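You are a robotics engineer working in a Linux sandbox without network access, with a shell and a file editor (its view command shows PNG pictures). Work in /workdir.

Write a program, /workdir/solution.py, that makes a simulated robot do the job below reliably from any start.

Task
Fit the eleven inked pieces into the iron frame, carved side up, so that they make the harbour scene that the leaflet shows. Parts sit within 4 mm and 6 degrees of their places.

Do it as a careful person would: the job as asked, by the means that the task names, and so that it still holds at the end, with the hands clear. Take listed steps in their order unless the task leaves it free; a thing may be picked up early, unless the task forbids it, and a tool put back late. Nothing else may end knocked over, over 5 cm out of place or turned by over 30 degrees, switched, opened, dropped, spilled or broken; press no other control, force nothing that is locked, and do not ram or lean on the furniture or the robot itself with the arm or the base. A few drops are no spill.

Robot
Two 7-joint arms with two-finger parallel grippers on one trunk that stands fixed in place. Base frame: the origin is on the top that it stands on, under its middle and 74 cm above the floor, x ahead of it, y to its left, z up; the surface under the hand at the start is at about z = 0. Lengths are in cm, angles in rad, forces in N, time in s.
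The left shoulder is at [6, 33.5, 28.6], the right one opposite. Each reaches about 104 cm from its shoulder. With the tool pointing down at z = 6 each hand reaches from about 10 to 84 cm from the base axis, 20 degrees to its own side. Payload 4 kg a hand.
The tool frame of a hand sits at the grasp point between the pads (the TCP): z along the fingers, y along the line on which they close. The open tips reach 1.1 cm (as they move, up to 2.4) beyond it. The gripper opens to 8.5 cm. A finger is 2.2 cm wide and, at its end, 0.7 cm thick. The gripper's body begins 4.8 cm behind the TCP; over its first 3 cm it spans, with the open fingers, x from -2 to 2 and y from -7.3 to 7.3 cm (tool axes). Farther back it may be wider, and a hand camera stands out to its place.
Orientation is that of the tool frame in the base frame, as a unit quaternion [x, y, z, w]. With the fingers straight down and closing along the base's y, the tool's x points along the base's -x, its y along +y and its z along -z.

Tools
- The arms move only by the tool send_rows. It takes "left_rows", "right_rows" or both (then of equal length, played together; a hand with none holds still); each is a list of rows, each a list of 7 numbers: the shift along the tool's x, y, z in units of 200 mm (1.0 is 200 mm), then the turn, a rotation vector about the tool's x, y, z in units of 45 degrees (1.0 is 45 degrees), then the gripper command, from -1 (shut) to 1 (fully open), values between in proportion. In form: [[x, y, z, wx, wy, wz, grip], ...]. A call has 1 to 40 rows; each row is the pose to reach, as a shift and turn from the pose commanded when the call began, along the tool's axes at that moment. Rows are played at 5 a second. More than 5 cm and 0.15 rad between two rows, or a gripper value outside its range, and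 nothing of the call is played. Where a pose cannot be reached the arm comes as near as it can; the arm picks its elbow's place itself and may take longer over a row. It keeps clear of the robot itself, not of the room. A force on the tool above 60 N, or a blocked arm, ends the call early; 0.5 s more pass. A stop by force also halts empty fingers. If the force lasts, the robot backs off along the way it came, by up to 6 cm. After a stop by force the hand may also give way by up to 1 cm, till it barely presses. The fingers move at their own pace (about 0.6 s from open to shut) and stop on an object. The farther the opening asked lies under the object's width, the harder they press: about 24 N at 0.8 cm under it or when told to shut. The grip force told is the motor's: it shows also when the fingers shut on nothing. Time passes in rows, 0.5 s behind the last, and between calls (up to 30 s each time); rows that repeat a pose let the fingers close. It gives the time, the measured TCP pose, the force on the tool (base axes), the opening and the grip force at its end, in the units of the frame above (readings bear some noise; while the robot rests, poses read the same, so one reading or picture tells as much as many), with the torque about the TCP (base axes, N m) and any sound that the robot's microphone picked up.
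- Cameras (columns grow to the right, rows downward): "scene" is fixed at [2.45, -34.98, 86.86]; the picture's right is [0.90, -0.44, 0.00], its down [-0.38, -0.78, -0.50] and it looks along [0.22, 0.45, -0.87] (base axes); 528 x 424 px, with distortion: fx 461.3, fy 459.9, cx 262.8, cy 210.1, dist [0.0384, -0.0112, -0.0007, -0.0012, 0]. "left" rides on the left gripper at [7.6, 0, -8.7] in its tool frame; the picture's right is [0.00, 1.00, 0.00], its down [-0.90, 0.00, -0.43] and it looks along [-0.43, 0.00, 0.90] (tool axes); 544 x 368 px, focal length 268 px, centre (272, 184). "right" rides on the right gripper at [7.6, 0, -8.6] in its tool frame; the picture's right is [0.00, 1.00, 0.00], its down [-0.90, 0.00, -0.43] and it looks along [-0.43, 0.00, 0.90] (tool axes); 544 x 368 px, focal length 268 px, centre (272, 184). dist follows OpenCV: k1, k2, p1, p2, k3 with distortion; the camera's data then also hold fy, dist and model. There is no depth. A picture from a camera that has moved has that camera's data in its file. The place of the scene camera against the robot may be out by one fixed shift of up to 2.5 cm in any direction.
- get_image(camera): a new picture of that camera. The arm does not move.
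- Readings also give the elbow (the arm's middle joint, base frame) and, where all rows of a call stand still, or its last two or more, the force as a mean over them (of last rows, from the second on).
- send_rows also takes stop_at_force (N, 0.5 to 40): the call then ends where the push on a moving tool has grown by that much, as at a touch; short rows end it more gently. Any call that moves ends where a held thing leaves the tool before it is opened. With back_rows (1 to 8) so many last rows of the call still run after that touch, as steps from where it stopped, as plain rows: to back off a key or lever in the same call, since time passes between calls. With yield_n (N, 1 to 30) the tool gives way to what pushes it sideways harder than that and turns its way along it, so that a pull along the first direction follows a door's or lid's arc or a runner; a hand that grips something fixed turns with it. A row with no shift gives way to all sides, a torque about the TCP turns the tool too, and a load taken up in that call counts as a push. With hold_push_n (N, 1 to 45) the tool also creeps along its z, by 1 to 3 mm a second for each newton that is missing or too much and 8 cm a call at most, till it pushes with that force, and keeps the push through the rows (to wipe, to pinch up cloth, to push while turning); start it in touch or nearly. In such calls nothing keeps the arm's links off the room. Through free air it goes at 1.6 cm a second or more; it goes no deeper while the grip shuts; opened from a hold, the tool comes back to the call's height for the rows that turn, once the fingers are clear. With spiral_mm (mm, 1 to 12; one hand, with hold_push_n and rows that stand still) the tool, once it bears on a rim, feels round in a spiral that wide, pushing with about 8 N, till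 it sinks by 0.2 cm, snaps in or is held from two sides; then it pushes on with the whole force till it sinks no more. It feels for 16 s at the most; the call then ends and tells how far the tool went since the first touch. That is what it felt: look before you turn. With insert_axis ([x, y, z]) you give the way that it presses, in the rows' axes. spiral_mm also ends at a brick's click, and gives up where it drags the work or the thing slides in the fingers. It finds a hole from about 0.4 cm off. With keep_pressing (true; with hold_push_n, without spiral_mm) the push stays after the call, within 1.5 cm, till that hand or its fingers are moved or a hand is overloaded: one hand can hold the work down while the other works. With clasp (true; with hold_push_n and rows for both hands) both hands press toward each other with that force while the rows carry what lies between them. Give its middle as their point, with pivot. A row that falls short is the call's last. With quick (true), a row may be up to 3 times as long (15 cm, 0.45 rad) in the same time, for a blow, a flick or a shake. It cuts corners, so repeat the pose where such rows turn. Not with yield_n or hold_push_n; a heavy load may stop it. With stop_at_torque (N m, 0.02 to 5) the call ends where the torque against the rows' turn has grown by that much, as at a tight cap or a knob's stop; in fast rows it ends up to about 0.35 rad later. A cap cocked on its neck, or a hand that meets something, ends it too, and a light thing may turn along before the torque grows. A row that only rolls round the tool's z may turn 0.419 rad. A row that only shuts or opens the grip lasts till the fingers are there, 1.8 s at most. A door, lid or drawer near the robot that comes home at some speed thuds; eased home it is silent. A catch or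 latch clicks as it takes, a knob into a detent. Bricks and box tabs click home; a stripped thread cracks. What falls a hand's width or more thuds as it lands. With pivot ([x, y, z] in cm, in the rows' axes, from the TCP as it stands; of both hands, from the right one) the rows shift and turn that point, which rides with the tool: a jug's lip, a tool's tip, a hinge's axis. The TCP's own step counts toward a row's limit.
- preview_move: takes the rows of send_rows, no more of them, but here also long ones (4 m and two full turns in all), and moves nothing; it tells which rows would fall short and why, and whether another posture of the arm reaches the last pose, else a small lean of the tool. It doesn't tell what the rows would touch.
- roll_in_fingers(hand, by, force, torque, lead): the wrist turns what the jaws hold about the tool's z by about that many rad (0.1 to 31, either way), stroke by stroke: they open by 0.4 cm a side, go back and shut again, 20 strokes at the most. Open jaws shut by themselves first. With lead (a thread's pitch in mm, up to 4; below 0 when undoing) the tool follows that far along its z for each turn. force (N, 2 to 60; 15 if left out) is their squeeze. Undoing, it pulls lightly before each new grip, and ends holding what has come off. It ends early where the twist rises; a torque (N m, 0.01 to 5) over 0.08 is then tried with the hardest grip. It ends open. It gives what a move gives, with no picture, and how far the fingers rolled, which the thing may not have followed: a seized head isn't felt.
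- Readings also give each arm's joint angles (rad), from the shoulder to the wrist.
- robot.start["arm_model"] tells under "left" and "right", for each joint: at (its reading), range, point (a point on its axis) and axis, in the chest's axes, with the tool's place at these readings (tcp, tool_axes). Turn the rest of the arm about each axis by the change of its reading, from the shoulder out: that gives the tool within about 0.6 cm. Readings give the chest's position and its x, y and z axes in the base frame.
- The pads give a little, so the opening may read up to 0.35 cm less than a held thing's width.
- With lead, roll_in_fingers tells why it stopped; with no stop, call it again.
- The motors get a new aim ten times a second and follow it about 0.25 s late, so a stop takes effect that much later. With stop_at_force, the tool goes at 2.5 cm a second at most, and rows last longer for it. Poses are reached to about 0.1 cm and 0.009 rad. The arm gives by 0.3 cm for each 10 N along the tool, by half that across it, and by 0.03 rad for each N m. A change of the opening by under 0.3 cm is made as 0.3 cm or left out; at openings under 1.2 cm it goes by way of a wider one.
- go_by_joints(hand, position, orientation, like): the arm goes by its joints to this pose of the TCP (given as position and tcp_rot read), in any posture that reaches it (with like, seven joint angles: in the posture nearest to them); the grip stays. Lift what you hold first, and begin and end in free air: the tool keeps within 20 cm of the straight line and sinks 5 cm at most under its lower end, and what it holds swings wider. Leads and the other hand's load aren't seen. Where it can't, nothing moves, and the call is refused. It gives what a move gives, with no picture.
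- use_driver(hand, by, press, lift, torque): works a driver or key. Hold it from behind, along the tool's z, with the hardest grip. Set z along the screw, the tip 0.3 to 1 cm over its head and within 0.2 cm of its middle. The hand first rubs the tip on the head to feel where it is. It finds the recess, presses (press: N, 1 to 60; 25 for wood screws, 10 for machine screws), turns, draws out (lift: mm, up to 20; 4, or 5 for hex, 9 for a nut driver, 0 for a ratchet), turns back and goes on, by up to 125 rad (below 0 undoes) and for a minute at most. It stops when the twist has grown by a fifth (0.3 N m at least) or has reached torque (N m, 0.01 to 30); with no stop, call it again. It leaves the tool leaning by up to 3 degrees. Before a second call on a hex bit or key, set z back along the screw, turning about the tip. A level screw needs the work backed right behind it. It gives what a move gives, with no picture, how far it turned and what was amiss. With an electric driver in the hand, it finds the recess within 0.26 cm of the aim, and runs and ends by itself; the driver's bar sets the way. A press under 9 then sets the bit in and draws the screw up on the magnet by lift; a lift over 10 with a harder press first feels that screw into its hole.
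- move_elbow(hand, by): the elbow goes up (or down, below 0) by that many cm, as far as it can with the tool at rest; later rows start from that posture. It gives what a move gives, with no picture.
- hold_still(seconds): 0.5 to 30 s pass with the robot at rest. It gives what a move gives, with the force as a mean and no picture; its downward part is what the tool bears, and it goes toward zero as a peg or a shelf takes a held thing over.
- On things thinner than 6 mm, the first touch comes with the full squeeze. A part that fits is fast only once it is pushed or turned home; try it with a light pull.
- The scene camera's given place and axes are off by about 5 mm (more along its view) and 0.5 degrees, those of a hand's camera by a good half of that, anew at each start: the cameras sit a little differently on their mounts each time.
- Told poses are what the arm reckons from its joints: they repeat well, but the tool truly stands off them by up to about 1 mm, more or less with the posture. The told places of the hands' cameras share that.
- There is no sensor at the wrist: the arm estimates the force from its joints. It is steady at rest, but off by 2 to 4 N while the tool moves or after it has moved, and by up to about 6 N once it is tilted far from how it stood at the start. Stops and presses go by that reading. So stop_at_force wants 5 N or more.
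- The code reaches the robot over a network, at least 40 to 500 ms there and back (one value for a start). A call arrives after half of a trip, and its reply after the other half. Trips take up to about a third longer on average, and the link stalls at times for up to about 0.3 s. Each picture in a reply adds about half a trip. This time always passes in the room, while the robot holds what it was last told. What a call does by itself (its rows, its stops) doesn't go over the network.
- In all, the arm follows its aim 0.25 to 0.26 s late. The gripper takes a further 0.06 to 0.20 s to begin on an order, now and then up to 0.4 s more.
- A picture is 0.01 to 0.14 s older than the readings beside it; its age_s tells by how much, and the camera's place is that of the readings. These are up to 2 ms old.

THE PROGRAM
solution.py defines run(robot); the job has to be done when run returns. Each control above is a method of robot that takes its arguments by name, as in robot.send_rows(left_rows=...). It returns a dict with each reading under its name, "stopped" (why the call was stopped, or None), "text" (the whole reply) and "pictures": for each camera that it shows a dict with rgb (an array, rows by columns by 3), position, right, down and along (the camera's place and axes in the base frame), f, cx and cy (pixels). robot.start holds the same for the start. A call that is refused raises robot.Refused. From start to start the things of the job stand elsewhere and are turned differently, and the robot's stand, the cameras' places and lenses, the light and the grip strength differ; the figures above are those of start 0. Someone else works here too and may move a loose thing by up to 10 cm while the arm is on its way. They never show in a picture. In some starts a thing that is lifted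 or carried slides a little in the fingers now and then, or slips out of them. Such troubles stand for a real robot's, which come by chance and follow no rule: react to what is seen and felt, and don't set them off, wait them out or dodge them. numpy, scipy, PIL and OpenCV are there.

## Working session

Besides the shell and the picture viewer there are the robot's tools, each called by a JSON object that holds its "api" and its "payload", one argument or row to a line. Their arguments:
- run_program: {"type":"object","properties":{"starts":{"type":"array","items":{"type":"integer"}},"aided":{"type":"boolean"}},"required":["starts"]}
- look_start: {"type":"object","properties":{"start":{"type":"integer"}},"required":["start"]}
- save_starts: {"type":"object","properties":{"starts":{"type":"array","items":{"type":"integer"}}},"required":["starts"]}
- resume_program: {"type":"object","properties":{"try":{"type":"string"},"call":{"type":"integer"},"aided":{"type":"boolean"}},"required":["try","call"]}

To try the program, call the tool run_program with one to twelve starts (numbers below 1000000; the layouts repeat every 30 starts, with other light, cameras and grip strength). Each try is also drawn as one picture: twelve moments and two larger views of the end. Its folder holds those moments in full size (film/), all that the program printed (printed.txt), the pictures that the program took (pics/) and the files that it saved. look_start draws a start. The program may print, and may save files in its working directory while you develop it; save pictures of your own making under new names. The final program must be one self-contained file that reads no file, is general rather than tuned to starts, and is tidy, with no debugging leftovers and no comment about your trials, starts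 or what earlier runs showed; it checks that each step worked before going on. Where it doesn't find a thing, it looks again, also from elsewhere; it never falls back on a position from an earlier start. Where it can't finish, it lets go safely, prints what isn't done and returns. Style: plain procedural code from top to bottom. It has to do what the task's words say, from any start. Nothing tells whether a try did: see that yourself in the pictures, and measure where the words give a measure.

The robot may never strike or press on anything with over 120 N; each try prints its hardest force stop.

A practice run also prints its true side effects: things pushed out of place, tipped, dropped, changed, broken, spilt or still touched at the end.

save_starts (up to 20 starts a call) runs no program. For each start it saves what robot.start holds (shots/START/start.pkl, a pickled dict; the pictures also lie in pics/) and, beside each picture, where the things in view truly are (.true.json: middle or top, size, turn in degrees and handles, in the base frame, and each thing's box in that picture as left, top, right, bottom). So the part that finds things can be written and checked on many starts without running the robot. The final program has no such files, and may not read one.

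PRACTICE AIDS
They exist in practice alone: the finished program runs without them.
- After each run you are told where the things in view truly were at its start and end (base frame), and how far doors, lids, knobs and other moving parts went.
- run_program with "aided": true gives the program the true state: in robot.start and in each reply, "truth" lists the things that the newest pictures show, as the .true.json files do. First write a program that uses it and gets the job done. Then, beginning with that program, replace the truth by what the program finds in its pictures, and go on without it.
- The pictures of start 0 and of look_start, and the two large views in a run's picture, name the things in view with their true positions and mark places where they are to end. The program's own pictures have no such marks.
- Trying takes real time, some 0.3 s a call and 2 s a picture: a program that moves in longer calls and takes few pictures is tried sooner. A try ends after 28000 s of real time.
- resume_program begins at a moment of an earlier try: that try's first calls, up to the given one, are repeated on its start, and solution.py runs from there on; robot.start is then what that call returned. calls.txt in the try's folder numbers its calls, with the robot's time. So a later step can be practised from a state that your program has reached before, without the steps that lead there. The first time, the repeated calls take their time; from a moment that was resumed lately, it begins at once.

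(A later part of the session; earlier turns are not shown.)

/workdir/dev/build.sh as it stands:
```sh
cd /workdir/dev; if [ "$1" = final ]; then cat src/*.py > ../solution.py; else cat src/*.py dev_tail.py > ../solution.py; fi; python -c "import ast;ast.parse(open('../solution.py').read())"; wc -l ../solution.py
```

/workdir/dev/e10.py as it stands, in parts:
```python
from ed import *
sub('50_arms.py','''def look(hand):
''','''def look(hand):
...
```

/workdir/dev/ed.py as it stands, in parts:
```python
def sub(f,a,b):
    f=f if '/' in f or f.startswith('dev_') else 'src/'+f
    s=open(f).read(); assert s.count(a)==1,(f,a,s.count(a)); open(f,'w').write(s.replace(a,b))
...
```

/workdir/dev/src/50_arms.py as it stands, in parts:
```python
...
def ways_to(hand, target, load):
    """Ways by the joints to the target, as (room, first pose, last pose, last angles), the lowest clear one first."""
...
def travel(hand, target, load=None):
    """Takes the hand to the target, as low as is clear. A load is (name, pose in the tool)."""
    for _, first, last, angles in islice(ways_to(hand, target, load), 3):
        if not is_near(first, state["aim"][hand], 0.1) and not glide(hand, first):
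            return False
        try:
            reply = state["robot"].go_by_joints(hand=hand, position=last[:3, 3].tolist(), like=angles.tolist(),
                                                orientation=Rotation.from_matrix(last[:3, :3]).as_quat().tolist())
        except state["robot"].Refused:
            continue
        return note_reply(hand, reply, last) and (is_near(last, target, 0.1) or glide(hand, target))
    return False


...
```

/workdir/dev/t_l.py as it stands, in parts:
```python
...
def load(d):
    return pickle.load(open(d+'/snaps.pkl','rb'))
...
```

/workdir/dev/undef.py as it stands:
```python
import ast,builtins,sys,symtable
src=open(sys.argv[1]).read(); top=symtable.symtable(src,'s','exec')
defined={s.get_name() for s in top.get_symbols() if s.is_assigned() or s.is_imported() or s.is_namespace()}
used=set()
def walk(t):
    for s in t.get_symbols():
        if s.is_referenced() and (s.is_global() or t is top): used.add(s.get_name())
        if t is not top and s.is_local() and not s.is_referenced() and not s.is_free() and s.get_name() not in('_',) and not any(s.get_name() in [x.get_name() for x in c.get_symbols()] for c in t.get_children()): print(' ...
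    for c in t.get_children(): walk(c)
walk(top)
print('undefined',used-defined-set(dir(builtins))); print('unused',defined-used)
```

```bash
cd /workdir; cat dev/src/20_cam.py dev/src/25_model.py dev/src/30_frame.py dev/src/35_pieces.py dev/src/40_room.py
```

```text
# ---------------------------------------------------------------- cameras

def make_view(picture, hand, tool, gap):
    axes = np.array([picture["right"], picture["down"], picture["along"]]).T
    told = pose(picture["position"], Rotation.from_matrix(axes).as_rotvec())
    view = dict(hand=hand, told=told, tool=tool, gap=gap, f=picture["f"], rgb=picture["rgb"].astype(np.float32),
                centre=np.array([picture["cx"], picture["cy"]]) - 0.5)
    return remount(view)


def remount(view):
    """Applies the mounting correction of the hand's camera and masks the hand out of the picture."""
    view["pose"] = moved(view["told"], state["mount"][view["hand"]])
    view["free"] = np.zeros(view["rgb"].shape[:2], np.uint8)
    view["free"][2:-2, 2:-2] = 1
    for part in hand_parts(view["gap"])[:9]:
        hide(view, view["free"], carry(view["tool"], part), 2)
    return view


def project(view, points):
    local = (points - view["pose"][:3, 3]) @ view["pose"][:3, :3]
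    return local[..., :2] / np.maximum(local[..., 2:], 0.3) * view["f"] + view["centre"]


def hide(view, mask, points, margin):
    hull = cv2.convexHull(np.round(project(view, points)).astype(np.int32))
    cv2.fillConvexPoly(mask, hull, 0)
    if margin:
        cv2.polylines(mask, [hull], True, 0, 2 * margin)


def uncovered(view, covers):
    """Where the picture shows neither the hand nor these pieces, given as (name, pose)."""
    free = view["free"].copy()
    for name, T in covers:
        hide(view, free, carry(T, prism(name)), 2)
    return free


def sample(image, pixels, how=cv2.INTER_LINEAR):
    grid = np.clip(pixels, -9, 9999).astype(np.float32).reshape(-1, pixels.shape[-2], 2)
    return cv2.remap(image, grid, None, how).reshape(pixels.shape[:-1] + image.shape[2:])


def plane_grid(low, high, step):
    return np.stack(np.meshgrid(np.arange(low[0], high[0], step), np.arange(low[1], high[1], step)), -1)


def from_above(view, grid, z, image=None):
    """The picture laid onto the level plane at height z, and where it is valid."""
    pixels = project(view, np.dstack([grid, np.full(grid.shape[:2], z)]))
    return sample(view["rgb"] if image is None else image, pixels), sample(view["free"], pixels, cv2.INTER_NEAREST) > 0


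def pixel_shift(view, T, points):
    """Pixels of points that ride on T, and how they move with a step of T."""
    local = inv(view["pose"]) @ T
    x, y, z = carry(local, points).T
    lens = view["f"] / z[:, None, None] * np.stack([np.c_[z / z, 0 * z, -x / z], np.c_[0 * z, z / z, -y / z]], 1)
    by_shift = lens @ local[:3, :3]
    return project(view, carry(T, points)), np.concatenate([by_shift, np.cross(points[:, None], by_shift)], 2)


def find_edges(view, T, outline, thick, reach, free, count, rising=False):
    """Looks across the sides of a prism's top. A row holds: point, edge pixel, normal, wall in view, contrast."""
    eye = carry(inv(T), view["pose"][:3, 3])
    facing = outside(outline, eye)
    share = np.linspace(0.08, 0.92, count)[:, None]
    offsets = np.arange(-reach - 1, reach + 1.01, 0.25)
    found = []
    for k, (a, b) in enumerate(zip(outline, np.roll(outline, -1, 0))):
        points = at_height(a + (b - a) * share)
        pixels = project(view, carry(T, points))
        along = (pixels[-1] - pixels[0]) / (np.linalg.norm(pixels[-1] - pixels[0]) + 1e-9)
        normal = np.array([-along[1], along[0]])
        line = pixels[:, None] + offsets[:, None] * normal
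        profile = sum(sample(view["rgb"], line + d * along, cv2.INTER_CUBIC) for d in (-1.5, 0, 1.5)) / 3
        change = profile[:, 4:] - profile[:, :-4]
        change = change.mean(2) if rising else np.linalg.norm(change, axis=2)
        rows, middle = np.arange(count), offsets[2:-2]
        top = np.argmax(change * np.exp(-0.5 * (middle / (reach + 1)) ** 2), 1).clip(1, len(middle) - 2)
        before, peak, after = change[rows, top - 1], change[rows, top], change[rows, top + 1]
        shift = middle[top] + 0.125 * np.clip((after - before) / np.maximum(2 * peak - before - after, 1e-6), -2, 2)
        wall = np.abs((project(view, carry(T, points - [0, 0, thick])) - pixels) @ normal) * (facing[k] > 0)
        clear = sample(free, line[:, [0, len(offsets) // 2, -1]], cv2.INTER_NEAREST).min(1) > 0
        found.append(np.c_[points, pixels + shift[:, None] * normal, np.tile(normal, (count, 1)), wall, peak][clear])
    return np.vstack(found)


def edge_misfit(view, T, edges):
    """How many pixels the edges lie off the outline at T, and what a step of T takes away from that."""
    pixels, change = pixel_shift(view, T, edges[:, :3])
    return ((edges[:, 3:5] - pixels) * edges[:, 5:7]).sum(1), np.einsum("ni,nij->nj", edges[:, 5:7], change)


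def robust_step(misfit, change, scale, offset, spread, share=1.0):
    """A Gauss-Newton step that discounts misfits beyond the scale and keeps the offset within its spread."""
    weighted = change.T * share / (1 + (misfit / scale) ** 2) ** 2
    trust = 1 / np.square(spread)
    return np.linalg.solve(weighted @ change + np.diag(trust), weighted @ misfit - trust * offset)


def correlate(image, kernel):
    return cv2.filter2D(image.astype(np.float32), -1, kernel.astype(np.float32), borderType=cv2.BORDER_CONSTANT)


def peaks(score, count, radius, least):
    score = score.copy()
    for _ in range(count):
        _, value, _, spot = cv2.minMaxLoc(score)
        if value < least:
            return
        cv2.circle(score, spot, radius, -1, -1)
        yield spot[::-1], value




# ---------------------------------------------------------------- the pieces

def cut_pieces():
    """Outline of each piece about its own middle, and where that middle belongs in the frame."""
    outlines, homes = {}, {}
    end = POCKET_HALF[0] - PLAY / 2
    for row, (names, cuts) in enumerate(ROWS):
        cuts = np.array([(-end, -end), *cuts, (end, end)])
        for name, left, right in zip(names, cuts, cuts[1:]):
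            sides = []
            for (top, bottom), inward in ((left, 1), (right, -1)):
                slant = (top - bottom) / ROW_PITCH
                middle = (top + bottom) / 2 + inward * PLAY / 2 * np.hypot(1, slant)
                sides.append(middle + np.array([1, -1]) * slant * PIECE_DEPTH / 2)
            x = np.r_[sides[0], sides[1][::-1]]
            homes[name] = np.array([(x.min() + x.max()) / 2, (1 - row) * ROW_PITCH])
            outlines[name] = np.c_[x - homes[name][0], np.array([1, -1, -1, 1]) * PIECE_DEPTH / 2]
    return outlines, homes


OUTLINE, HOME = cut_pieces()


def prism(name):
    return np.vstack([at_height(OUTLINE[name]), at_height(OUTLINE[name], -PIECE_THICK)])


def draw_picture():
    """The carved picture at 100 pixels a cm: 1 where it is cut away, 0 where it is inked."""
    image = np.zeros((1320, 1740), np.uint8)
    circle = np.array([(np.cos(a), np.sin(a)) for a in np.radians(np.arange(0, 360, 6))])
    across = np.arange(-8.6, 8.7, 0.1)
    for kind, marks in PICTURE:
        shade = 0 if kind.startswith("ink") else 255
        for mark in map(np.array, marks):
            if kind == "wave":
                paths = [np.c_[across, mark[1] + WAVE_HEIGHT * np.cos((across - mark[0]) * 2 * np.pi / WAVE_LENGTH)]]
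            elif kind == "rays":
                paths = [mark[:2] + np.outer(mark[2:], way) for way in circle[9:52:3]]
            else:
                paths = [mark[:2] + circle * mark[2:] if kind.endswith("oval") else mark.reshape(-1, 2)]
            paths = [np.round((path * 100 + [870, 660]) * 16).astype(np.int32) for path in paths]
            if kind.endswith(("oval", "patch")):
                cv2.fillPoly(image, paths, shade, cv2.LINE_AA, 4)
            else:
                cv2.polylines(image, paths, False, shade, 11 if shade else 7, cv2.LINE_AA, 4)
    return cv2.GaussianBlur(image.astype(np.float32) / 255, (0, 0), 3.5)


CARVING = draw_picture()


def face(name, grid):
    """The carving at these points of a piece, and how far inside its outline they lie."""
    return sample(CARVING, (grid + HOME[name]) * 100 + [870, 660]), -outside(OUTLINE[name], grid).max(-1)
# ---------------------------------------------------------------- finding the frame and what stands around it

def line_fields(views, grid, z):
    """What the views show on a level plane: dark lines, edges toward white, and the direction of any edge.

    Directions are complex numbers; that of an edge is squared, as it doesn't matter which side is brighter.
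    """
    total, seen = np.zeros((3,) + grid.shape[:2], complex), np.zeros(grid.shape[:2])
    for view in views:
        image = cv2.GaussianBlur(np.log(view["rgb"] + 15), (0, 0), 0.8)
        flat, valid = from_above(view, grid, z, image)
        valid = cv2.erode(valid.astype(np.uint8), np.ones((7, 7)))
        dy, dx = np.gradient(flat, axis=(0, 1))
        rise = dx + 1j * dy
        dark = from_above(view, grid, z - 0.3, cv2.morphologyEx(image[..., 1], cv2.MORPH_BLACKHAT, np.ones((9, 9))))[0]
        whiter = gaussian_filter(rise[..., 2], 1.2)
        total += valid * np.array([gaussian_filter(dark / (dark + 0.15), 1), whiter / (abs(whiter) + 0.04),
                                   gaussian_filter((rise ** 2).sum(2), 1.2) / (gaussian_filter((abs(rise) ** 2).sum(2), 1.2) + 0.003)])
        seen += valid
    return total / np.maximum(seen, 1)


def sides(half, field, weight):
    corners = rectangle(half)
    return [(a, b, field, weight) for a, b in zip(corners, np.roll(corners, -1, 0))]


def search_shape(views, low, high, z, strokes, degrees):
    """The level pose at which strokes (from, to, field, weight) find most support in the views, and its score."""
    step = 0.2
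    grid = plane_grid(low, high, step)
    fields = line_fields(views, grid, z)
    size = int(max(np.linalg.norm(stroke[:2], axis=1).max() for stroke in strokes) / step) + 1
    best, best_score = None, 0.0
    for angle in np.radians(degrees):
        T = pose(turn=(0, 0, angle))
        kernels = np.zeros((3, 2 * size + 1, 2 * size + 1), complex)
        for a, b, field, weight in strokes:
            spots = np.round(carry(T, at_height(np.linspace(a, b, 40)))[:, :2] / step).astype(int) + size
            outward = angle + np.arctan2(a[0] - b[0], b[1] - a[1])
            kernels[field, spots[:, 1], spots[:, 0]] += weight / 40 * np.exp(1j * field * outward)
        score = sum(correlate(part(field), part(kernel)) for field, kernel in zip(fields, kernels)
                    for part in (np.real, np.imag) if part(kernel).any())
        for spot, best_score in peaks(score, 1, 1, best_score):
            best = pose((*grid[spot], z)) @ T
    return best, best_score


def search_frame(view):
    eye = view["pose"][:2, 3]
    strokes = sides(FRAME_HALF, EDGE, 1 / 16) + sides(POCKET_HALF, EDGE, 1 / 16) + sides(POCKET_HALF, DARK, 1 / 4)
    return search_shape([view], np.maximum(eye - 32, TABLE_LOW), np.minimum(eye + 32, TABLE_HIGH), RIM_TOP, strokes,
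                        range(-180, 0, 3))


def frame_edges(view, frame, reach, covers=()):
    free = uncovered(view, covers)
    edges = np.vstack([find_edges(view, frame, rectangle(half), thick, reach, free, 40, rising=True)
                       for half, thick in ((FRAME_HALF, FRAME_THICK), (CHAMFER_HALF, 0))])
    return edges[(edges[:, 7] < 0.4) & (edges[:, 8] > 1.5)]


def fit_frame(view, guess, covers=()):
    """Pose of the frame near the guess, and the share of its visible outline that agrees with it."""
    frame = guess
    for reach in (5, 3, 1.5):
        edges = frame_edges(view, frame, reach, covers)
        for _ in range(4):
            frame = moved(frame, robust_step(*edge_misfit(view, frame, edges), 0.5 * reach, twist(inv(guess) @ frame),
                                             [0.15, 0.15, 0.02, 0.002, 0.002, 0.01]))
    edges = frame_edges(view, frame, 4, covers)
    return frame, np.sum(np.abs(edge_misfit(view, frame, edges)[0]) < 0.9) / max(len(edges), 20)


def turned_like(frame, model):
    """The frame is the same both ways round: gives the way that agrees with the model."""
    return frame if frame[:3, 0] @ model[:3, 0] >= 0 else frame @ pose(turn=(0, 0, np.pi))


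def fit_mount(views, sightings):
    """Solves for the camera's mounting error and the frame's pose from views in several directions."""
    hand, guess, frame = views[0]["hand"], sightings[0], sightings[0]
    for reach in (7, 5, 3, 2):
        edges = [frame_edges(view, turned_like(T, guess), reach) for view, T in zip(views, sightings)]
        for scale in (4, 2, 1, 0.5, 0.4):
            misfits, changes = [], []
            for view, found in zip(views, edges):
                misfit, by_frame = edge_misfit(view, frame, found)
                from_eye = np.c_[carry(inv(view["pose"]) @ frame, found[:, :3]), found[:, 3:]]
                misfits.append(misfit)
                changes.append(np.c_[-edge_misfit(view, view["pose"], from_eye)[1], by_frame])
            step = robust_step(np.concatenate(misfits), np.vstack(changes), scale * reach,
                               np.r_[state["mount"][hand], twist(inv(guess) @ frame)],
                               [0.3, 0.3, 0.6, 0.003, 0.003, 0.003, 3, 3, 0.001, 0.01, 0.01, 0.2])
            state["mount"][hand] = state["mount"][hand] + step[:6]
            frame = moved(frame, step[6:])
            for view in views:
                remount(view)
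        sightings = [frame] * len(views)
    return frame, np.mean(np.abs(np.concatenate(misfits)) < 0.6)


# ---------------------------------------------------------------- finding the pieces

def blurred(image, sigma):
    return cv2.GaussianBlur(image.astype(np.float32), (0, 0), sigma, borderType=cv2.BORDER_CONSTANT)


def pattern(image, mask, fine, coarse):
    """The image's detail within the mask, freed of shading."""
    near, far = (blurred(image * mask, sigma) / (blurred(mask, sigma) + 1e-4) for sigma in (fine, coarse))
    return near / (far + 1e-3) - 1


def fit_piece(view, name, guess, spread=LOOSE, blurs=(0.2, 0.12, 0.05), covers=()):
    """Pose of a piece near the guess from its carving and outline, and how well the carving matches (up to 1)."""
    pixel = np.linalg.norm(guess[:3, 3] - view["pose"][:3, 3]) / view["f"]
    step = 0.05 if pixel < 0.07 else 0.1
    grid = plane_grid(OUTLINE[name].min(0), OUTLINE[name].max(0), step)
    points = at_height(grid.reshape(-1, 2))
    carving, inside = face(name, grid)
    carving = cv2.GaussianBlur(carving, (0, 0), 0.9 * pixel / step) + 0.6
    weak, strong = (view["rgb"][..., which(INK[name])] + 4 for which in (np.argmin, np.argmax))
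    channels = weak, weak / strong  # The ratio of two colours is grainier, but shows no shadows.
    free = uncovered(view, covers)
    T, match = guess, 0.0
    for blur in blurs:
        reach = max(1.5, 1.5 * blur / pixel)
        for _ in range(5):
            pixels, change = pixel_shift(view, T, points)
            pixels = pixels.reshape(grid.shape)
            mask = (inside > 0.1 + blur) & (sample(free, pixels, cv2.INTER_NEAREST) > 0)
            if mask.sum() < 0.4 * (inside > 0.1 + blur).sum() or carry(inv(T), view["pose"][:3, 3])[2] < 3:
                return guess, 0.0
            images = [pattern(image, mask, blur / step, (2 * blur + 0.15) / step)
                      for image in (carving, *(sample(channel, pixels) for channel in channels))]
            wanted, *images = ((image - image[mask].mean()) / (image[mask].std() + 1e-6) for image in images)
            match, seen = max(((float(np.mean((wanted * image)[mask])), image) for image in images), key=lambda pair: pair[0])
            rise = np.dstack(np.gradient((wanted + seen) / 2, step)[::-1])[mask]
            change = change[mask.ravel()]
            by_step = np.einsum("ni,nij->nj", rise, np.linalg.solve(change[:, :, :2], change))
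            weight = 1 / (pixel * np.sqrt(2 * np.mean(rise ** 2)))
            edges = find_edges(view, T, OUTLINE[name], PIECE_THICK, reach, free, 24)
            edges = edges[((edges[:, 7] < 0.5) | (edges[:, 7] > reach + 2)) & (edges[:, 8] > 5)]
            off_edge, by_edge = edge_misfit(view, T, edges)
            share = np.r_[np.full(mask.sum(), 300 / mask.sum()), np.where(edges[:, 7] < 0.5, 1, 0.3)]
            T = moved(T, robust_step(np.r_[(wanted - seen)[mask] * weight, off_edge], np.vstack([by_step * weight, by_edge]),
                                     np.r_[np.full(mask.sum(), 2 * weight), np.full(len(edges), 0.6 * reach)],
                                     twist(inv(guess) @ T), spread, share))
    return T, match


def chroma(rgb):
    logs = np.log(np.asarray(rgb, np.float32) + 8)
    return logs - logs.mean(-1, keepdims=True)


@lru_cache(maxsize=None)
def piece_kernels(name, angle, step):
    """What a turned piece looks like from above: its carving, and its ink against its surroundings."""
    local = plane_grid((-24 * step,) * 2, (24.5 * step,) * 2, step)
    carving, inside = face(name, local @ rot((0, 0, angle))[:2, :2])
    on, around = inside > 0, (inside < -0.1) & (inside > -0.9)
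    marks = pattern(carving + 0.6, on, 0.8, 2.5) * (inside > 0.25)
    ink = on * (1 - carving)
    return ((marks - marks.sum() * on / on.sum()) / np.sqrt(np.sum(marks ** 2) * on.sum()),
            ink / ink.sum() - 0.6 * around / around.sum())


def piece_candidates(view, name, height=BOARD_TOP + PIECE_THICK - 0.3):
    """Level poses at which the view looks somewhat like the piece, as (score, pose)."""
    step, eye = 0.18, view["pose"][:3, 3]
    middle = eye[:2] + 0.7 * eye[2] * view["pose"][:2, 2]
    grid = plane_grid(np.maximum(middle - 0.85 * eye[2], TABLE_LOW), np.minimum(middle + 0.85 * eye[2], TABLE_HIGH), step)
    flat, valid = from_above(view, grid, height, cv2.GaussianBlur(view["rgb"], (0, 0), 0.45 * step * view["f"] / eye[2]))
    inked = np.exp(-np.sum((chroma(flat) - chroma(INK[name])) ** 2, 2) / 0.15) * valid
    detail = pattern(flat[..., np.argmin(INK[name])], valid, 0.7, 2.5) * valid
    detail /= np.sqrt(blurred(detail ** 2, 7)) + 0.03
    angles = np.radians(np.arange(0, 360, 10))
    scores = [sum(map(correlate, (detail, inked), piece_kernels(name, angle, step))) for angle in angles]
    scores, found = np.array(scores), []
    for (row, column), _ in peaks(scores.max(0), 3, 14, 0.4):
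        close = scores[:, max(row - 4, 0):row + 5, max(column - 4, 0):column + 5]
        by_angle = close.max((1, 2))
        tops = np.flatnonzero((by_angle >= np.roll(by_angle, 1)) & (by_angle >= np.roll(by_angle, -1)))
        for k in sorted(tops, key=lambda k: -by_angle[k])[:3]:
            spot = np.add(np.unravel_index(close[k].argmax(), close[k].shape), (max(row - 4, 0), max(column - 4, 0)))
            found.append((float(by_angle[k]), pose((*grid[tuple(spot)], height), (0, 0, angles[k]))))
    return found


def is_upset(T):
    return slope(T) > 50


def beyond(T, half, point):
    """How far a point lies outside the rectangle at T, seen from above."""
    return outside(rectangle(half), carry(inv(T), point)).max()


def grounds(point):
    """The heights of the surfaces that may be under this point."""
    pocket, frame = (beyond(state["frame"]["right"], half, point) for half in (POCKET_HALF, FRAME_HALF))
    board = beyond(state["room"]["board"], BOARD_HALF, point)
    fits = {RIM_TOP - POCKET_DEPTH: pocket < 0.5, RIM_TOP: pocket > -0.5 and frame < 0.5,
            BOARD_TOP: frame > -0.5 and board < 0.7, 0: frame > -0.5 and board > -0.7}
    return [height for height in fits if fits[height]]


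def settled(view, name, T):
    """Makes the pose of a piece more exact by resting it on the known height of what it lies on."""
    flat = slope(T) < 5
    corners = carry(T, prism(name))
    foot = carry(T, (0, 0, -PIECE_THICK)) if flat else corners[corners[:, 2].argmin()]
    drop = min((height - foot[2] for height in grounds(foot)), key=lambda drop: abs(drop + 0.1))
    if not -0.7 < drop < 0.45:
        return T
    ray = T[:3, 3] - view["pose"][:3, 3]
    T = pose(ray * drop / ray[2]) @ T
    return fit_piece(view, name, pose(T[:3, 3], (0, 0, heading(T))), FLAT, (0.05,))[0] if flat else T


def track_piece(view, name, guess):
    """Pose of a piece that shows near the guess, or None."""
    T, match = fit_piece(view, name, guess)
    return settled(view, name, T) if match > 0.8 and 1.6 < T[2, 3] < 6.2 else None


def search_piece(views, name):
    """Pose of a piece that shows in one of the views, or None."""
    found = sorted(((score, T, view) for view in views for score, T in piece_candidates(view, name)), key=lambda item: -item[0])
    leans = [(0.3, 0), (-0.3, 0), (0, 0.3), (0, -0.3)]
    tries = [(item, (0, 0)) for item in found[:12]] + [(item, lean) for item in found[:4] for lean in leans]
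    best, best_match = None, 0.75
    for (_, guess, view), lean in tries:
        T, match = fit_piece(view, name, moved(guess, (0, 0, 0, *lean, 0)))
        if match > best_match and 1.6 < T[2, 3] < 6.2 and not is_upset(T):
            best, best_match = settled(view, name, T), match
        if best_match > 0.9:
            break
    return best


def search_room(views):
    """Poses of the board, the tub's rim and the leaflet's foot, each with its score."""
    ends = [(0, y * LEAFLET_HALF) for y in (-1.3, -1, 1, 1.3)]
    foot = [(a, b, WHITER, weight) for a, b, weight in zip(ends, ends[1:], (-0.25, 1, -0.25))]
    shapes = dict(board=(BOARD_TOP, sides(BOARD_HALF, EDGE, 1 / 4), range(-15, 16)),
                  tub=(TUB_TOP, sides(TUB_HALF, EDGE, 1 / 4), range(-90, 90, 3)), leaflet=(0.2, foot, range(-20, 21)))
    return {name: search_shape(views, TABLE_LOW, TABLE_HIGH, *shape) for name, shape in shapes.items()}


def clearance(points, skip=()):
    """The least room between the points and the table, what stands on it and the robot's trunk and feet."""
    def over(T, outline, thick=np.inf):
        local = carry(inv(T), points)
        return np.max([outside(outline, local).max(1), local[:, 2], -thick - local[:, 2]], 0)

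    room = state["room"]
    rooms = [points[:, 2]]
    for x, y, radius, low, high in ROBOT_COLUMNS:
        rooms.append(np.max([np.hypot(points[:, 0] - x, points[:, 1] - y) - radius, low - points[:, 2], points[:, 2] - high], 0))
    if "board" in room:
        rooms += [over(room["board"], rectangle(BOARD_HALF)),
                  room["board"][0, 3] + BACK_WALL - points[:, 0], points[:, 1] - room["board"][1, 3] + SIDE_WALL]
    if "tub" in room:
        rooms += [over(room["tub"], rectangle(TUB_HALF)) - 0.6, over(raised(room["tub"], 3), rectangle(TUB_HALF - 3))]
    if "leaflet" in room:
        x, y, z = carry(inv(room["leaflet"]), points).T
        rooms.append(np.max([(z - LEAFLET_RISE * x) / np.hypot(1, LEAFLET_RISE), abs(y) - LEAFLET_HALF, z - LEAFLET_TOP], 0) - 0.6)
    if state["frame"] and "frame" not in skip:
        frame = state["frame"]["right"]
        in_pocket = -outside(rectangle(POCKET_HALF), carry(inv(frame), points)).max(1)
        rooms += [np.maximum(over(frame, rectangle(FRAME_HALF)), in_pocket), over(raised(frame, -POCKET_DEPTH), rectangle(FRAME_HALF))]
    rooms += [over(T, OUTLINE[name], PIECE_THICK) for name, T in state["pieces"].items() if name not in skip]
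    return np.min(rooms)
```

```bash
cd /workdir; grep -v REFUSED runs/013_start5/log.txt | awk '$1+0>=440 && $1+0<=500' | sed 's/  */ /g' | cut -c1-170 | awk '/travel left.*False/{n++; if(n>2) next} {print}' | head -40; python - <<'E'
import pickle, numpy as np
np.set_printoptions(precision=2, suppress=True, linewidth=200)
S=pickle.load(open('runs/013_start5/snaps.pkl','rb'))
for i,s in enumerate(S):
    r=s['read']
    if 445<r['t']<500: print(i, r['t'], s['hand'], r['left_position'], r['left_joint angles'], r['right_position'])
st=pickle.load(open('shots/0/start.pkl','rb'))
print(st['arm_model']['left']['range'])
E
grep -n REFUSED runs/013_start7/log.txt runs/012_start*/log.txt | awk '{print $1,$2}' | cut -d: -f1,3 | uniq -c
```

```text
 443.5 place -> True 
 443.5 #139 picture 44 left
 443.5 review cloud <33.71 14.71 3.40 h-90.1 s0.0> true ([33.8, 14.9, 2.4], -90.0, 0) OFF <-0.08 -0.00 -0.01 h0.1 s0.1>
 443.5 advance -> True 
 443.5 best_grasp gull <20.62 26.68 3.00 h-8.3 s0.0> 0 -> (left (False, 0, (1.2, 60, 0, 1.6)))
 449.5 #143 picture 45 left
 449.5 review gull <20.91 26.65 3.00 h-8.2 s0.0> true ([20.8, 26.8, 2.0], -8.0, 0)
 449.5 pick left gull (False, 0, (1.2, 60, 0, 1.6))
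 455.6 pick -> <0.29 0.03 1.43 h-179.9 s-60.1> 
 459.9 travel left <38.36 12.44 7.94 h-87.6 s-60.0> (gull <0.29 0.03 1.43 h-179.9 s-60.1>) -> False 
 462.1 travel left <38.48 28.54 7.94 h77.2 s-60.0> (gull <0.29 0.03 1.43 h-179.9 s-60.1>) -> False 
 462.1 UPSET gull 120 [18.87 -7.99 7.5 ] 399
 462.1 SOUND heard: thud
45 449.5 left [26.26, 25.88, 5.94] [0.534, 1.077, 0.482, 1.735, -0.326, 1.517, -2.819] [30.02, -35.99, 25.97]
[[-3.05433, 3.05433], [-2.19911, 2.19911], [-3.05433, 3.05433], [0.03491, 2.53073], [-3.05433, 3.05433], [-2.04204, 2.04204], [-3.05433, 3.05433]]
      1 runs/013_start7/log.txt: 411.4
      1 runs/013_start7/log.txt: 413.0
      1 runs/013_start7/log.txt: 473.8
      1 runs/013_start7/log.txt: 475.4
     22 runs/013_start7/log.txt: 477.2
      1 runs/013_start7/log.txt: 725.8
      1 runs/013_start7/log.txt: 727.1
      7 runs/013_start7/log.txt: 729.7
      2 runs/013_start7/log.txt: 735.0
      1 runs/012_start0/log.txt: 549.4
      1 runs/012_start0/log.txt: 551.2
      1 runs/012_start0/log.txt: 553.0
      1 runs/012_start5/log.txt: 207.0
      1 runs/012_start5/log.txt: 208.5
      1 runs/012_start5/log.txt: 591.3
      1 runs/012_start5/log.txt: 592.6
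      4 runs/012_start5/log.txt: 594.0
```

```bash
cd /workdir; cat dev/dev_upset.py; awk '($1+0>=400 && $1+0<=420)||($1+0>=466 && $1+0<=490)||($1+0>=715 && $1+0<=745)' runs/013_start7/log.txt | sed 's/  */ /g' | cut -c1-150 | uniq | head -70
```

```text
# ======== practice only: tumble pieces on purpose
_adv = advance; _done = set(); _holds = holds
_rng = np.random.default_rng(0)
def advance(name, p):
    global holds, _rng
    if not _done: _rng = np.random.default_rng(int(abs(state['frame']['right'][0, 3]) * 1000))
    if name not in _done and name in UPSET:
        _done.add(name)
        holds = lambda n: [h for h in _holds(n) if not h['key'][0] and h['key'][2][1] == 60 and h['key'][2][2] == 0]
        taken = take(name); holds = _holds
        if taken:
            hand, hold, load = taken
            ang = _rng.choice([90, 120, 120]); F = state['frame'][hand]
            for k in range(400):
                spot = F[:3, 3] + np.r_[_rng.uniform(-11, 11), _rng.uniform(-22, 22), 0]
                if beyond(F, FRAME_HALF, spot) < (1 if k < 200 and name != 'gull' else -3): continue
                spot[2] = 4.6 if ang == 90 and name != 'gull' else 7.5
                G = pointing_down((0, 0, 0), _rng.uniform(0, 360)) @ pose(turn=(0, np.radians(hold['key'][2][1] - ang), 0))
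                G = pose(spot - carry(G @ load, (0, 0, -1.05))) @ G
                if posture(hand, G) is not None and clearance(carry(G, hand_points(8.5)), (name,)) > 0.5 and make_way(hand, G) and travel(hand, G, (name, load)): break
            _log('UPSET', name, ang, spot, k)
            set_gap(hand, 8.5); glide(hand, back(raised(state['aim'][hand], 3), 5)); note_piece(name, None); park(hand)
    if ORDER.index(name) > max(map(ORDER.index, UPSET)): raise KeyboardInterrupt
    return _adv(name, p)
UPSET = ORDER[:6]
_run2 = run
def run(robot):
    try: _run2(robot)
    except KeyboardInterrupt: print('practice ended', state['seated'])
 408.9 pick -> <0.23 -0.17 1.33 h-86.4 s-48.0> 
 408.9 set_down left cloud <0.23 -0.17 1.33 h-86.4 s-48.0>
 408.9 #96 picture 36 left
 408.9 see_load view cloud <0.23 -0.17 1.33 h-86.4 s-48.0> -> <0.26 -0.18 1.26 h-86.2 s-44.7> delta <0.00 0.03 0.07 h0.1 s3.3> err [0.06 0.02 0.02] tr
 411.4 REFUSED go_by_joints it found no way there; nothing moved
 413.0 REFUSED go_by_joints it found no way there; nothing moved
 471.8 pick -> <0.21 0.03 1.29 h0.1 s-59.8> 
 473.8 REFUSED go_by_joints it found no way there; nothing moved
 475.4 REFUSED go_by_joints it found no way there; nothing moved
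 477.2 REFUSED go_by_joints it found no way there; nothing moved
 477.2 travel right <21.17 -11.17 7.81 h-28.5 s-60.0> (gull <0.21 0.03 1.29 h0.1 s-59.8>) -> False 
 477.2 REFUSED go_by_joints it found no way there; nothing moved
 477.2 travel right <36.50 11.17 7.81 h-52.7 s-60.0> (gull <0.21 0.03 1.29 h0.1 s-59.8>) -> False 
 477.2 REFUSED go_by_joints it found no way there; nothing moved
 477.2 travel right <35.35 -6.83 7.81 h120.9 s-60.0> (gull <0.21 0.03 1.29 h0.1 s-59.8>) -> False 
 477.2 REFUSED go_by_joints it found no way there; nothing moved
 477.2 travel right <27.11 17.20 7.81 h5.2 s-60.0> (gull <0.21 0.03 1.29 h0.1 s-59.8>) -> False 
 477.2 REFUSED go_by_joints it found no way there; nothing moved
 477.2 travel right <24.49 -1.31 7.81 h74.0 s-60.0> (gull <0.21 0.03 1.29 h0.1 s-59.8>) -> False 
 477.2 REFUSED go_by_joints it found no way there; nothing moved
 477.2 travel right <18.25 -12.11 7.81 h-3.1 s-60.0> (gull <0.21 0.03 1.29 h0.1 s-59.8>) -> False 
 477.2 REFUSED go_by_joints it found no way there; nothing moved
 477.2 travel right <20.26 -1.25 7.81 h-29.8 s-60.0> (gull <0.21 0.03 1.29 h0.1 s-59.8>) -> False 
 477.2 REFUSED go_by_joints it found no way there; nothing moved
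 477.2 travel right <26.99 -4.85 7.81 h42.4 s-60.0> (gull <0.21 0.03 1.29 h0.1 s-59.8>) -> False 
 717.7 #249 picture 68 right
 717.7 review sun <19.25 -11.90 3.00 h127.1 s0.0> true ([19.4, -12.0, 2.0], 127.0, 0)
 717.7 pick right sun (False, 180, (1.2, 60, 0, 1.6))
 724.6 pick -> <0.29 0.03 1.52 h0.2 s-59.9> 
 725.8 REFUSED go_by_joints it found no way there; nothing moved
 727.1 REFUSED go_by_joints it found no way there; nothing moved
 729.7 REFUSED go_by_joints it found no way there; nothing moved
 729.7 travel right <35.03 -8.93 6.06 h-12.2 s-30.0> (sun <0.29 0.03 1.52 h0.2 s-59.9>) -> False 
 729.7 REFUSED go_by_joints it found no way there; nothing moved
 729.7 travel right <31.05 -8.78 6.06 h73.8 s-30.0> (sun <0.29 0.03 1.52 h0.2 s-59.9>) -> False 
 729.7 REFUSED go_by_joints it found no way there; nothing moved
 729.7 travel right <28.01 15.72 6.06 h-162.7 s-30.0> (sun <0.29 0.03 1.52 h0.2 s-59.9>) -> False 
 735.0 REFUSED go_by_joints it found no way there; nothing moved
```

```bash
cd /workdir/dev; python - <<'E'
from ed import *
sub('50_arms.py', "in islice(ways_to(hand, target, load), 3):", "in ways_to(hand, target, load):")
E
cat ed.py; sh build.sh; python undef.py ../solution.py
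```

```text
def sub(f,a,b):
    f=f if '/' in f or f.startswith('dev_') else 'src/'+f
    s=open(f).read(); assert s.count(a)==1,(f,a,s.count(a)); open(f,'w').write(s.replace(a,b))
def cut(f,a,z,b):
    """replace from a up to (not including) z"""
    f='src/'+f; s=open(f).read(); i=s.index(a); j=s.index(z,i) if z else len(s); open(f,'w').write(s[:i]+b+s[j:])
1576 ../solution.py
unused local fill count
unused local genexpr .0
unused local sides field
unused local sides weight
unused local genexpr .0
unused local genexpr .0
unused local frame_edges frame
unused local frame_edges reach
unused local frame_edges free
unused local genexpr .0
unused local genexpr .0
unused local genexpr .0
unused local genexpr .0
unused local genexpr .0
unused local piece_candidates inked
unused local genexpr .0
unused local genexpr .0
unused local search_piece leans
unused local genexpr .0
unused local surface v
unused local genexpr .0
unused local genexpr .0
unused local wood_spots name
unused local wood_spots height
unused local genexpr .0
unused local search_solid shifts
unused local search_solid attitude
unused local search_solid ground
unused local search_room views
unused local posture bearing
unused local genexpr .0
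unused local genexpr .0
unused local genexpr .0
unused local genexpr .0
unused local genexpr .0
unused local genexpr .0
unused local landings gap
unused local landings spare
unused local genexpr .0
unused local genexpr .0
unused local genexpr .0
unused local genexpr .0
unused local genexpr .0
unused local pushes facing
unused local pushes wall
unused local genexpr .0
unused local other_loose name
unused local genexpr .0
unused local genexpr .0
unused local genexpr .0
unused local genexpr .0
unused local genexpr .0
unused local _Proxy __init__
unused local _Proxy __getattr__
undefined set()
unused {'_'}
```

{"api": "run_program", "payload": {
  "starts": [32,34,36,38,49,31],
  "aided": false
}}

```text
start 32: the program ran to its end; ended at 698 s after 295 calls; force stops 0; side effects: none; picture: runs/015_start32/film.png
truly, at the start (base frame, cm): iron frame middle [35.0, -1.0, 1.6], turned -90.0 degrees; reed piece middle [37.5, -17.5, 2.0], turned -82.0 degrees; wave piece middle [33.7, 35.3, 1.5], turned 28.0 degrees; fish piece middle [27.0, -38.0, 1.4], turned 48.0 degrees; pebble piece middle [49.1, -6.3, 2.0], turned 155.0 degrees; hill piece middle [28.7, 23.5, 2.0], turned -28.0 degrees; boat piece middle [38.1, -25.9, 2.0], turned 149.0 degrees; tower piece middle [38.5, 19.5, 2.0], turned 37.0 degrees; cloud piece middle [46.2, -16.5, 2.0], turned -57.0 degrees; gull piece middle [27.8, 12.4, 2.0], turned -180.0 degrees; sun piece middle [22.3, -14.1, 1.7], turned -157.0 degrees; ray piece middle [47.5, 34.5, 1.7], turned 69.0 degrees; puzzle block leaflet middle [63.8, -0.5, 13.3], turned -89.0 degrees; yellow t-shirt middle [47.3, -49.7, 3.5], its own corners (two of the hem, then the upper outer ends) [[39.5, -50.4, 0.5], [46.7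, -49.4, 0.6], [52.4, -59.8, 0.5], [41.9, -42.1, 0.5]], the middle of its top edge [55.8, -52.1, 0.9], 21% lying open; puzzle work board middle [37.5, -1.0, 0.5], turned -90.0 degrees; washing tub middle [47.0, -51.0, 4.3], turned -90.0 degrees
truly, at the end (base frame, cm): iron frame middle [35.0, -1.0, 1.6], turned -90.0 degrees; reed piece middle [30.9, 5.1, 2.4], turned -90.0 degrees; wave piece middle [30.8, 1.2, 2.4], turned -90.0 degrees; fish piece middle [30.8, -3.1, 2.4], turned -90.0 degrees; pebble piece middle [30.8, -7.1, 2.4], turned -90.0 degrees; hill piece middle [35.1, 4.5, 2.4], turned -90.0 degrees; boat piece middle [35.0, -1.0, 2.4], turned -90.0 degrees; tower piece middle [35.0, -6.4, 2.4], turned -90.0 degrees; cloud piece middle [39.2, 5.0, 2.4], turned -90.0 degrees; gull piece middle [39.2, 1.1, 2.4], turned -90.0 degrees; sun piece middle [39.2, -3.2, 2.4], turned -90.0 degrees; ray piece middle [39.2, -7.0, 2.4], turned -90.0 degrees; yellow t-shirt middle [47.3, -49.7, 3.5], its own corners (two of the hem, then the upper outer ends) [[39.5, -50.4, 0.5], [46.7, -49.4, 0.6], [52.4, -59.8, 0.5], [41.9, -42.1, 0.5]], the middle of its top edge [55.8, -52.1, 0.9], 21% lying open; washing tub middle [47.0, -51.0, 4.3], turned -90.0 degrees; puzzle work board middle [37.5, -1.0, 0.5], turned -90.0 degrees
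All pieces are in place.

start 34: the program ran to its end; ended at 557 s after 244 calls; force stops 0; side effects: none; picture: runs/015_start34/film.png
truly, at the start (base frame, cm): iron frame middle [35.0, -1.0, 1.6], turned -90.0 degrees; reed piece middle [37.5, -17.5, 2.0], turned -82.0 degrees; wave piece middle [50.4, 29.3, 2.0], turned 67.0 degrees; fish piece middle [22.6, -34.1, 1.7], turned 174.0 degrees; pebble piece middle [36.3, 14.2, 2.0], turned -16.0 degrees; hill piece middle [28.0, 26.0, 2.0], turned 6.0 degrees; boat piece middle [48.0, -29.3, 2.0], turned 0.0 degrees; tower piece middle [48.3, -1.1, 2.0], turned 77.0 degrees; cloud piece middle [49.3, -11.2, 2.0], turned -43.0 degrees; gull piece middle [25.2, 15.2, 2.0], turned -123.0 degrees; sun piece middle [29.0, -23.6, 2.0], turned -153.0 degrees; ray piece middle [36.0, 36.2, 1.1], turned -155.0 degrees; puzzle block leaflet middle [63.8, -1.0, 13.3], turned -90.0 degrees; puzzle work board middle [37.5, -1.0, 0.5], turned -90.0 degrees; yellow t-shirt middle [47.3, -49.7, 3.5], its own corners (two of the hem, then the upper outer ends) [[39.5, -50.4, 0.5], [46.7, -49.4, 0.6], [52.4, -59.8, 0.5], [41.9, -42.1, 0.5]], the middle of its top edge [55.8, -52.1, 0.9], 21% lying open; washing tub middle [47.0, -51.0, 4.3], turned -90.0 degrees
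truly, at the end (base frame, cm): iron frame middle [35.0, -1.0, 1.6], turned -90.0 degrees; reed piece middle [30.8, 5.0, 2.4], turned -90.0 degrees; wave piece middle [30.8, 1.3, 2.4], turned -90.0 degrees; fish piece middle [30.8, -3.0, 2.4], turned -90.0 degrees; pebble piece middle [30.9, -7.0, 2.4], turned -90.0 degrees; hill piece middle [35.1, 4.5, 2.4], turned -90.0 degrees; boat piece middle [35.0, -0.9, 2.4], turned -90.0 degrees; tower piece middle [35.1, -6.2, 2.4], turned -90.0 degrees; cloud piece middle [39.2, 5.1, 2.4], turned -90.0 degrees; gull piece middle [39.2, 1.3, 2.4], turned -90.0 degrees; sun piece middle [39.2, -3.2, 2.4], turned -90.0 degrees; ray piece middle [39.2, -7.0, 2.4], turned -90.0 degrees; yellow t-shirt middle [47.3, -49.7, 3.5], its own corners (two of the hem, then the upper outer ends) [[39.5, -50.4, 0.5], [46.7, -49.4, 0.6], [52.4, -59.8, 0.5], [41.9, -42.1, 0.5]], the middle of its top edge [55.8, -52.1, 0.9], 21% lying open; washing tub middle [47.0, -51.0, 4.3], turned -90.0 degrees; puzzle work board middle [37.5, -1.0, 0.5], turned -90.0 degrees
All pieces are in place.

start 36: the program ran to its end; ended at 630 s after 259 calls; force stops 0; side effects: none; picture: runs/015_start36/film.png
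truly, at the start (base frame, cm): iron frame middle [35.0, -1.0, 1.6], turned -90.0 degrees; reed piece middle [37.5, -17.5, 2.0], turned -82.0 degrees; wave piece middle [48.9, 28.1, 2.0], turned 177.0 degrees; fish piece middle [24.0, -33.9, 2.0], turned -127.0 degrees; pebble piece middle [48.6, 19.8, 2.0], turned 169.0 degrees; hill piece middle [22.8, 25.9, 1.8], turned -14.0 degrees; boat piece middle [44.7, -27.2, 2.0], turned -28.0 degrees; tower piece middle [48.0, 3.2, 2.0], turned -111.0 degrees; cloud piece middle [48.8, -11.1, 2.0], turned 37.0 degrees; gull piece middle [14.0, 11.9, 1.1], turned -152.0 degrees; sun piece middle [19.5, 2.1, 1.1], turned 55.0 degrees; ray piece middle [36.2, 29.6, 2.0], turned -49.0 degrees; puzzle work board middle [37.5, -1.0, 0.5], turned -90.0 degrees; puzzle block leaflet middle [64.3, 3.7, 13.3], turned -92.0 degrees; yellow t-shirt middle [47.2, -49.7, 3.5], its own corners (two of the hem, then the upper outer ends) [[39.5, -50.4, 0.5], [46.7, -49.5, 0.6], [52.3, -59.8, 0.5], [41.8, -42.2, 0.5]], the middle of its top edge [55.8, -52.1, 0.9], 21% lying open; washing tub middle [47.0, -51.0, 4.3], turned -90.0 degrees
truly, at the end (base frame, cm): iron frame middle [35.0, -1.0, 1.6], turned -90.0 degrees; reed piece middle [30.9, 5.1, 2.4], turned -90.0 degrees; wave piece middle [30.8, 1.3, 2.4], turned -90.0 degrees; fish piece middle [30.9, -3.0, 2.4], turned -90.0 degrees; pebble piece middle [30.9, -7.0, 2.4], turned -90.0 degrees; hill piece middle [35.1, 4.4, 2.4], turned -90.0 degrees; boat piece middle [35.0, -1.0, 2.4], turned -90.0 degrees; tower piece middle [35.1, -6.4, 2.4], turned -90.0 degrees; cloud piece middle [39.2, 5.1, 2.4], turned -90.0 degrees; gull piece middle [39.2, 1.3, 2.4], turned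 -90.0 degrees; sun piece middle [39.2, -3.3, 2.4], turned -90.0 degrees; ray piece middle [39.2, -7.1, 2.4], turned -90.0 degrees; yellow t-shirt middle [47.2, -49.7, 3.5], its own corners (two of the hem, then the upper outer ends) [[39.5, -50.4, 0.5], [46.7, -49.5, 0.6], [52.3, -59.8, 0.5], [41.8, -42.2, 0.5]], the middle of its top edge [55.8, -52.1, 0.9], 21% lying open; washing tub middle [47.0, -51.0, 4.3], turned -90.0 degrees; puzzle work board middle [37.5, -1.0, 0.5], turned -90.0 degrees
All pieces are in place.

start 38: the program ran to its end; ended at 598 s after 242 calls; force stops 0; side effects: none; picture: runs/015_start38/film.png
truly, at the start (base frame, cm): iron frame middle [35.0, 9.0, 1.6], turned -90.0 degrees; reed piece middle [48.9, 9.2, 2.0], turned -12.0 degrees; wave piece middle [46.9, 43.8, 1.7], turned 84.0 degrees; fish piece middle [18.3, -18.4, 1.1], turned -118.0 degrees; pebble piece middle [40.8, 24.3, 2.0], turned -57.0 degrees; hill piece middle [25.6, 32.4, 2.0], turned -111.0 degrees; boat piece middle [42.1, -21.6, 2.0], turned -32.0 degrees; tower piece middle [49.5, 18.3, 2.0], turned -178.0 degrees; cloud piece middle [46.6, -12.5, 2.0], turned -27.0 degrees; gull piece middle [16.1, 24.2, 1.1], turned 26.0 degrees; ray piece middle [37.5, 36.0, 2.0], turned -78.0 degrees; yellow t-shirt middle [47.3, -39.7, 3.5], its own corners (two of the hem, then the upper outer ends) [[39.5, -40.4, 0.5], [46.7, -39.4, 0.6], [52.3, -49.8, 0.5], [41.9, -32.1, 0.5]], the middle of its top edge [55.8, -42.1, 0.9], 21% lying open; washing tub middle [47.0, -41.0, 4.3], turned -90.0 degrees; puzzle work board middle [37.5, 9.0, 0.5], turned -90.0 degrees; puzzle block leaflet middle [64.0, 9.1, 13.3], turned -89.0 degrees
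truly, at the end (base frame, cm): iron frame middle [35.0, 9.0, 1.6], turned -90.0 degrees; reed piece middle [30.9, 15.0, 2.4], turned -90.0 degrees; wave piece middle [30.8, 11.2, 2.4], turned -90.0 degrees; fish piece middle [30.9, 7.0, 2.4], turned -90.0 degrees; pebble piece middle [30.8, 3.0, 2.4], turned -90.0 degrees; hill piece middle [35.0, 14.5, 2.4], turned -90.0 degrees; boat piece middle [35.0, 9.0, 2.4], turned -90.0 degrees; tower piece middle [35.1, 3.7, 2.4], turned -90.0 degrees; cloud piece middle [39.2, 15.1, 2.4], turned -90.0 degrees; gull piece middle [39.2, 11.1, 2.4], turned -90.0 degrees; sun piece middle [39.2, 6.7, 2.4], turned -90.0 degrees; ray piece middle [39.3, 2.9, 2.4], turned -90.0 degrees; yellow t-shirt middle [47.3, -39.7, 3.5], its own corners (two of the hem, then the upper outer ends) [[39.5, -40.4, 0.5], [46.7, -39.4, 0.6], [52.3, -49.8, 0.5], [41.9, -32.1, 0.5]], the middle of its top edge [55.8, -42.1, 0.9], 21% lying open; washing tub middle [47.0, -41.0, 4.3], turned -90.0 degrees; puzzle work board middle [37.5, 9.0, 0.5], turned -90.0 degrees
All pieces are in place.

start 49: the program ran to its end; ended at 618 s after 246 calls; force stops 0; side effects: none; picture: runs/015_start49/film.png
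truly, at the start (base frame, cm): iron frame middle [30.0, 9.0, 1.6], turned -90.0 degrees; reed piece middle [32.5, -7.5, 2.0], turned -82.0 degrees; wave piece middle [42.8, 46.5, 1.1], turned 132.0 degrees; fish piece middle [13.0, -23.8, 1.1], turned 118.0 degrees; pebble piece middle [43.6, 29.1, 2.0], turned 80.0 degrees; hill piece middle [20.5, 29.5, 2.0], turned 102.0 degrees; boat piece middle [33.8, -22.6, 2.0], turned -90.0 degrees; tower piece middle [44.6, 5.1, 2.0], turned -176.0 degrees; cloud piece middle [44.3, -13.6, 2.0], turned 106.0 degrees; gull piece middle [14.1, 17.9, 1.1], turned 70.0 degrees; sun piece middle [11.6, -6.4, 1.1], turned -89.0 degrees; ray piece middle [30.6, 43.7, 1.8], turned 41.0 degrees; puzzle block leaflet middle [58.8, 9.0, 13.3], turned -90.0 degrees; puzzle work board middle [32.5, 9.0, 0.5], turned -90.0 degrees; yellow t-shirt middle [42.3, -39.7, 3.5], its own corners (two of the hem, then the upper outer ends) [[34.5, -40.4, 0.5], [41.7, -39.4, 0.6], [47.3, -49.8, 0.5], [36.9, -32.1, 0.5]], the middle of its top edge [50.8, -42.1, 0.9], 21% lying open; washing tub middle [42.0, -41.0, 4.3], turned -90.0 degrees
truly, at the end (base frame, cm): iron frame middle [30.0, 9.0, 1.6], turned -90.0 degrees; reed piece middle [25.8, 15.1, 2.4], turned -89.0 degrees; wave piece middle [25.8, 11.3, 2.4], turned -90.0 degrees; fish piece middle [25.8, 7.0, 2.4], turned -90.0 degrees; pebble piece middle [25.8, 3.0, 2.4], turned -92.0 degrees; hill piece middle [30.0, 14.5, 2.4], turned -90.0 degrees; boat piece middle [30.0, 9.1, 2.4], turned -90.0 degrees; tower piece middle [30.0, 3.8, 2.4], turned -90.0 degrees; cloud piece middle [34.2, 15.1, 2.4], turned -90.0 degrees; gull piece middle [34.2, 11.3, 2.4], turned -90.0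 degrees; sun piece middle [34.2, 6.9, 2.4], turned -90.0 degrees; ray piece middle [34.2, 3.0, 2.4], turned -89.0 degrees; yellow t-shirt middle [42.3, -39.7, 3.5], its own corners (two of the hem, then the upper outer ends) [[34.5, -40.4, 0.5], [41.7, -39.4, 0.6], [47.3, -49.8, 0.5], [36.9, -32.1, 0.5]], the middle of its top edge [50.8, -42.1, 0.9], 21% lying open; washing tub middle [42.0, -41.0, 4.3], turned -90.0 degrees; puzzle work board middle [32.5, 9.0, 0.5], turned -90.0 degrees
All pieces are in place.

start 31: the program ran to its end; ended at 761 s after 309 calls; force stops 0; side effects: none; picture: runs/015_start31/film.png
truly, at the start (base frame, cm): iron frame middle [30.0, 14.0, 1.6], turned -90.0 degrees; reed piece middle [32.5, -2.5, 2.0], turned -82.0 degrees; wave piece middle [44.9, 50.1, 1.5], turned -34.0 degrees; fish piece middle [11.5, -15.1, 1.1], turned 92.0 degrees; pebble piece middle [41.8, 35.6, 2.0], turned -36.0 degrees; hill piece middle [21.0, 40.6, 2.0], turned 80.0 degrees; boat piece middle [35.8, -12.7, 2.0], turned -99.0 degrees; tower piece middle [44.2, 24.4, 2.0], turned 99.0 degrees; cloud piece middle [42.5, 5.3, 2.0], turned 110.0 degrees; gull piece middle [10.4, 23.7, 1.1], turned -126.0 degrees; sun piece middle [7.9, 6.3, 1.1], turned -68.0 degrees; ray piece middle [32.1, 44.6, 2.0], turned 23.0 degrees; puzzle block leaflet middle [59.2, 17.1, 13.3], turned -90.0 degrees; puzzle work board middle [32.5, 14.0, 0.5], turned -90.0 degrees; yellow t-shirt middle [42.2, -34.7, 3.5], its own corners (two of the hem, then the upper outer ends) [[34.5, -35.4, 0.5], [41.7, -34.5, 0.6], [47.3, -44.8, 0.5], [36.8, -27.2, 0.5]], the middle of its top edge [50.8, -37.1, 0.9], 21% lying open; washing tub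 middle [42.0, -36.0, 4.3], turned -90.0 degrees
truly, at the end (base frame, cm): iron frame middle [30.0, 14.0, 1.6], turned -90.0 degrees; reed piece middle [25.9, 20.1, 2.4], turned -90.0 degrees; wave piece middle [25.9, 16.3, 2.4], turned -90.0 degrees; fish piece middle [25.8, 12.0, 2.4], turned -90.0 degrees; pebble piece middle [25.9, 8.0, 2.4], turned -90.0 degrees; hill piece middle [30.1, 19.4, 2.4], turned -90.0 degrees; boat piece middle [30.0, 14.1, 2.4], turned -90.0 degrees; tower piece middle [30.0, 8.7, 2.4], turned -90.0 degrees; cloud piece middle [34.2, 20.1, 2.4], turned -90.0 degrees; gull piece middle [34.3, 16.3, 2.4], turned -90.0 degrees; sun piece middle [34.2, 11.9, 2.4], turned -90.0 degrees; ray piece middle [34.2, 7.9, 2.4], turned -90.0 degrees; yellow t-shirt middle [42.2, -34.7, 3.5], its own corners (two of the hem, then the upper outer ends) [[34.5, -35.4, 0.5], [41.7, -34.5, 0.6], [47.3, -44.8, 0.5], [36.8, -27.2, 0.5]], the middle of its top edge [50.8, -37.1, 0.9], 21% lying open; washing tub middle [42.0, -36.0, 4.3], turned -90.0 degrees; puzzle work board middle [32.5, 14.0, 0.5], turned -90.0 degrees; puzzle block leaflet middle [59.2, 17.1, 13.3], turned -90.0 degrees
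All pieces are in place.
```

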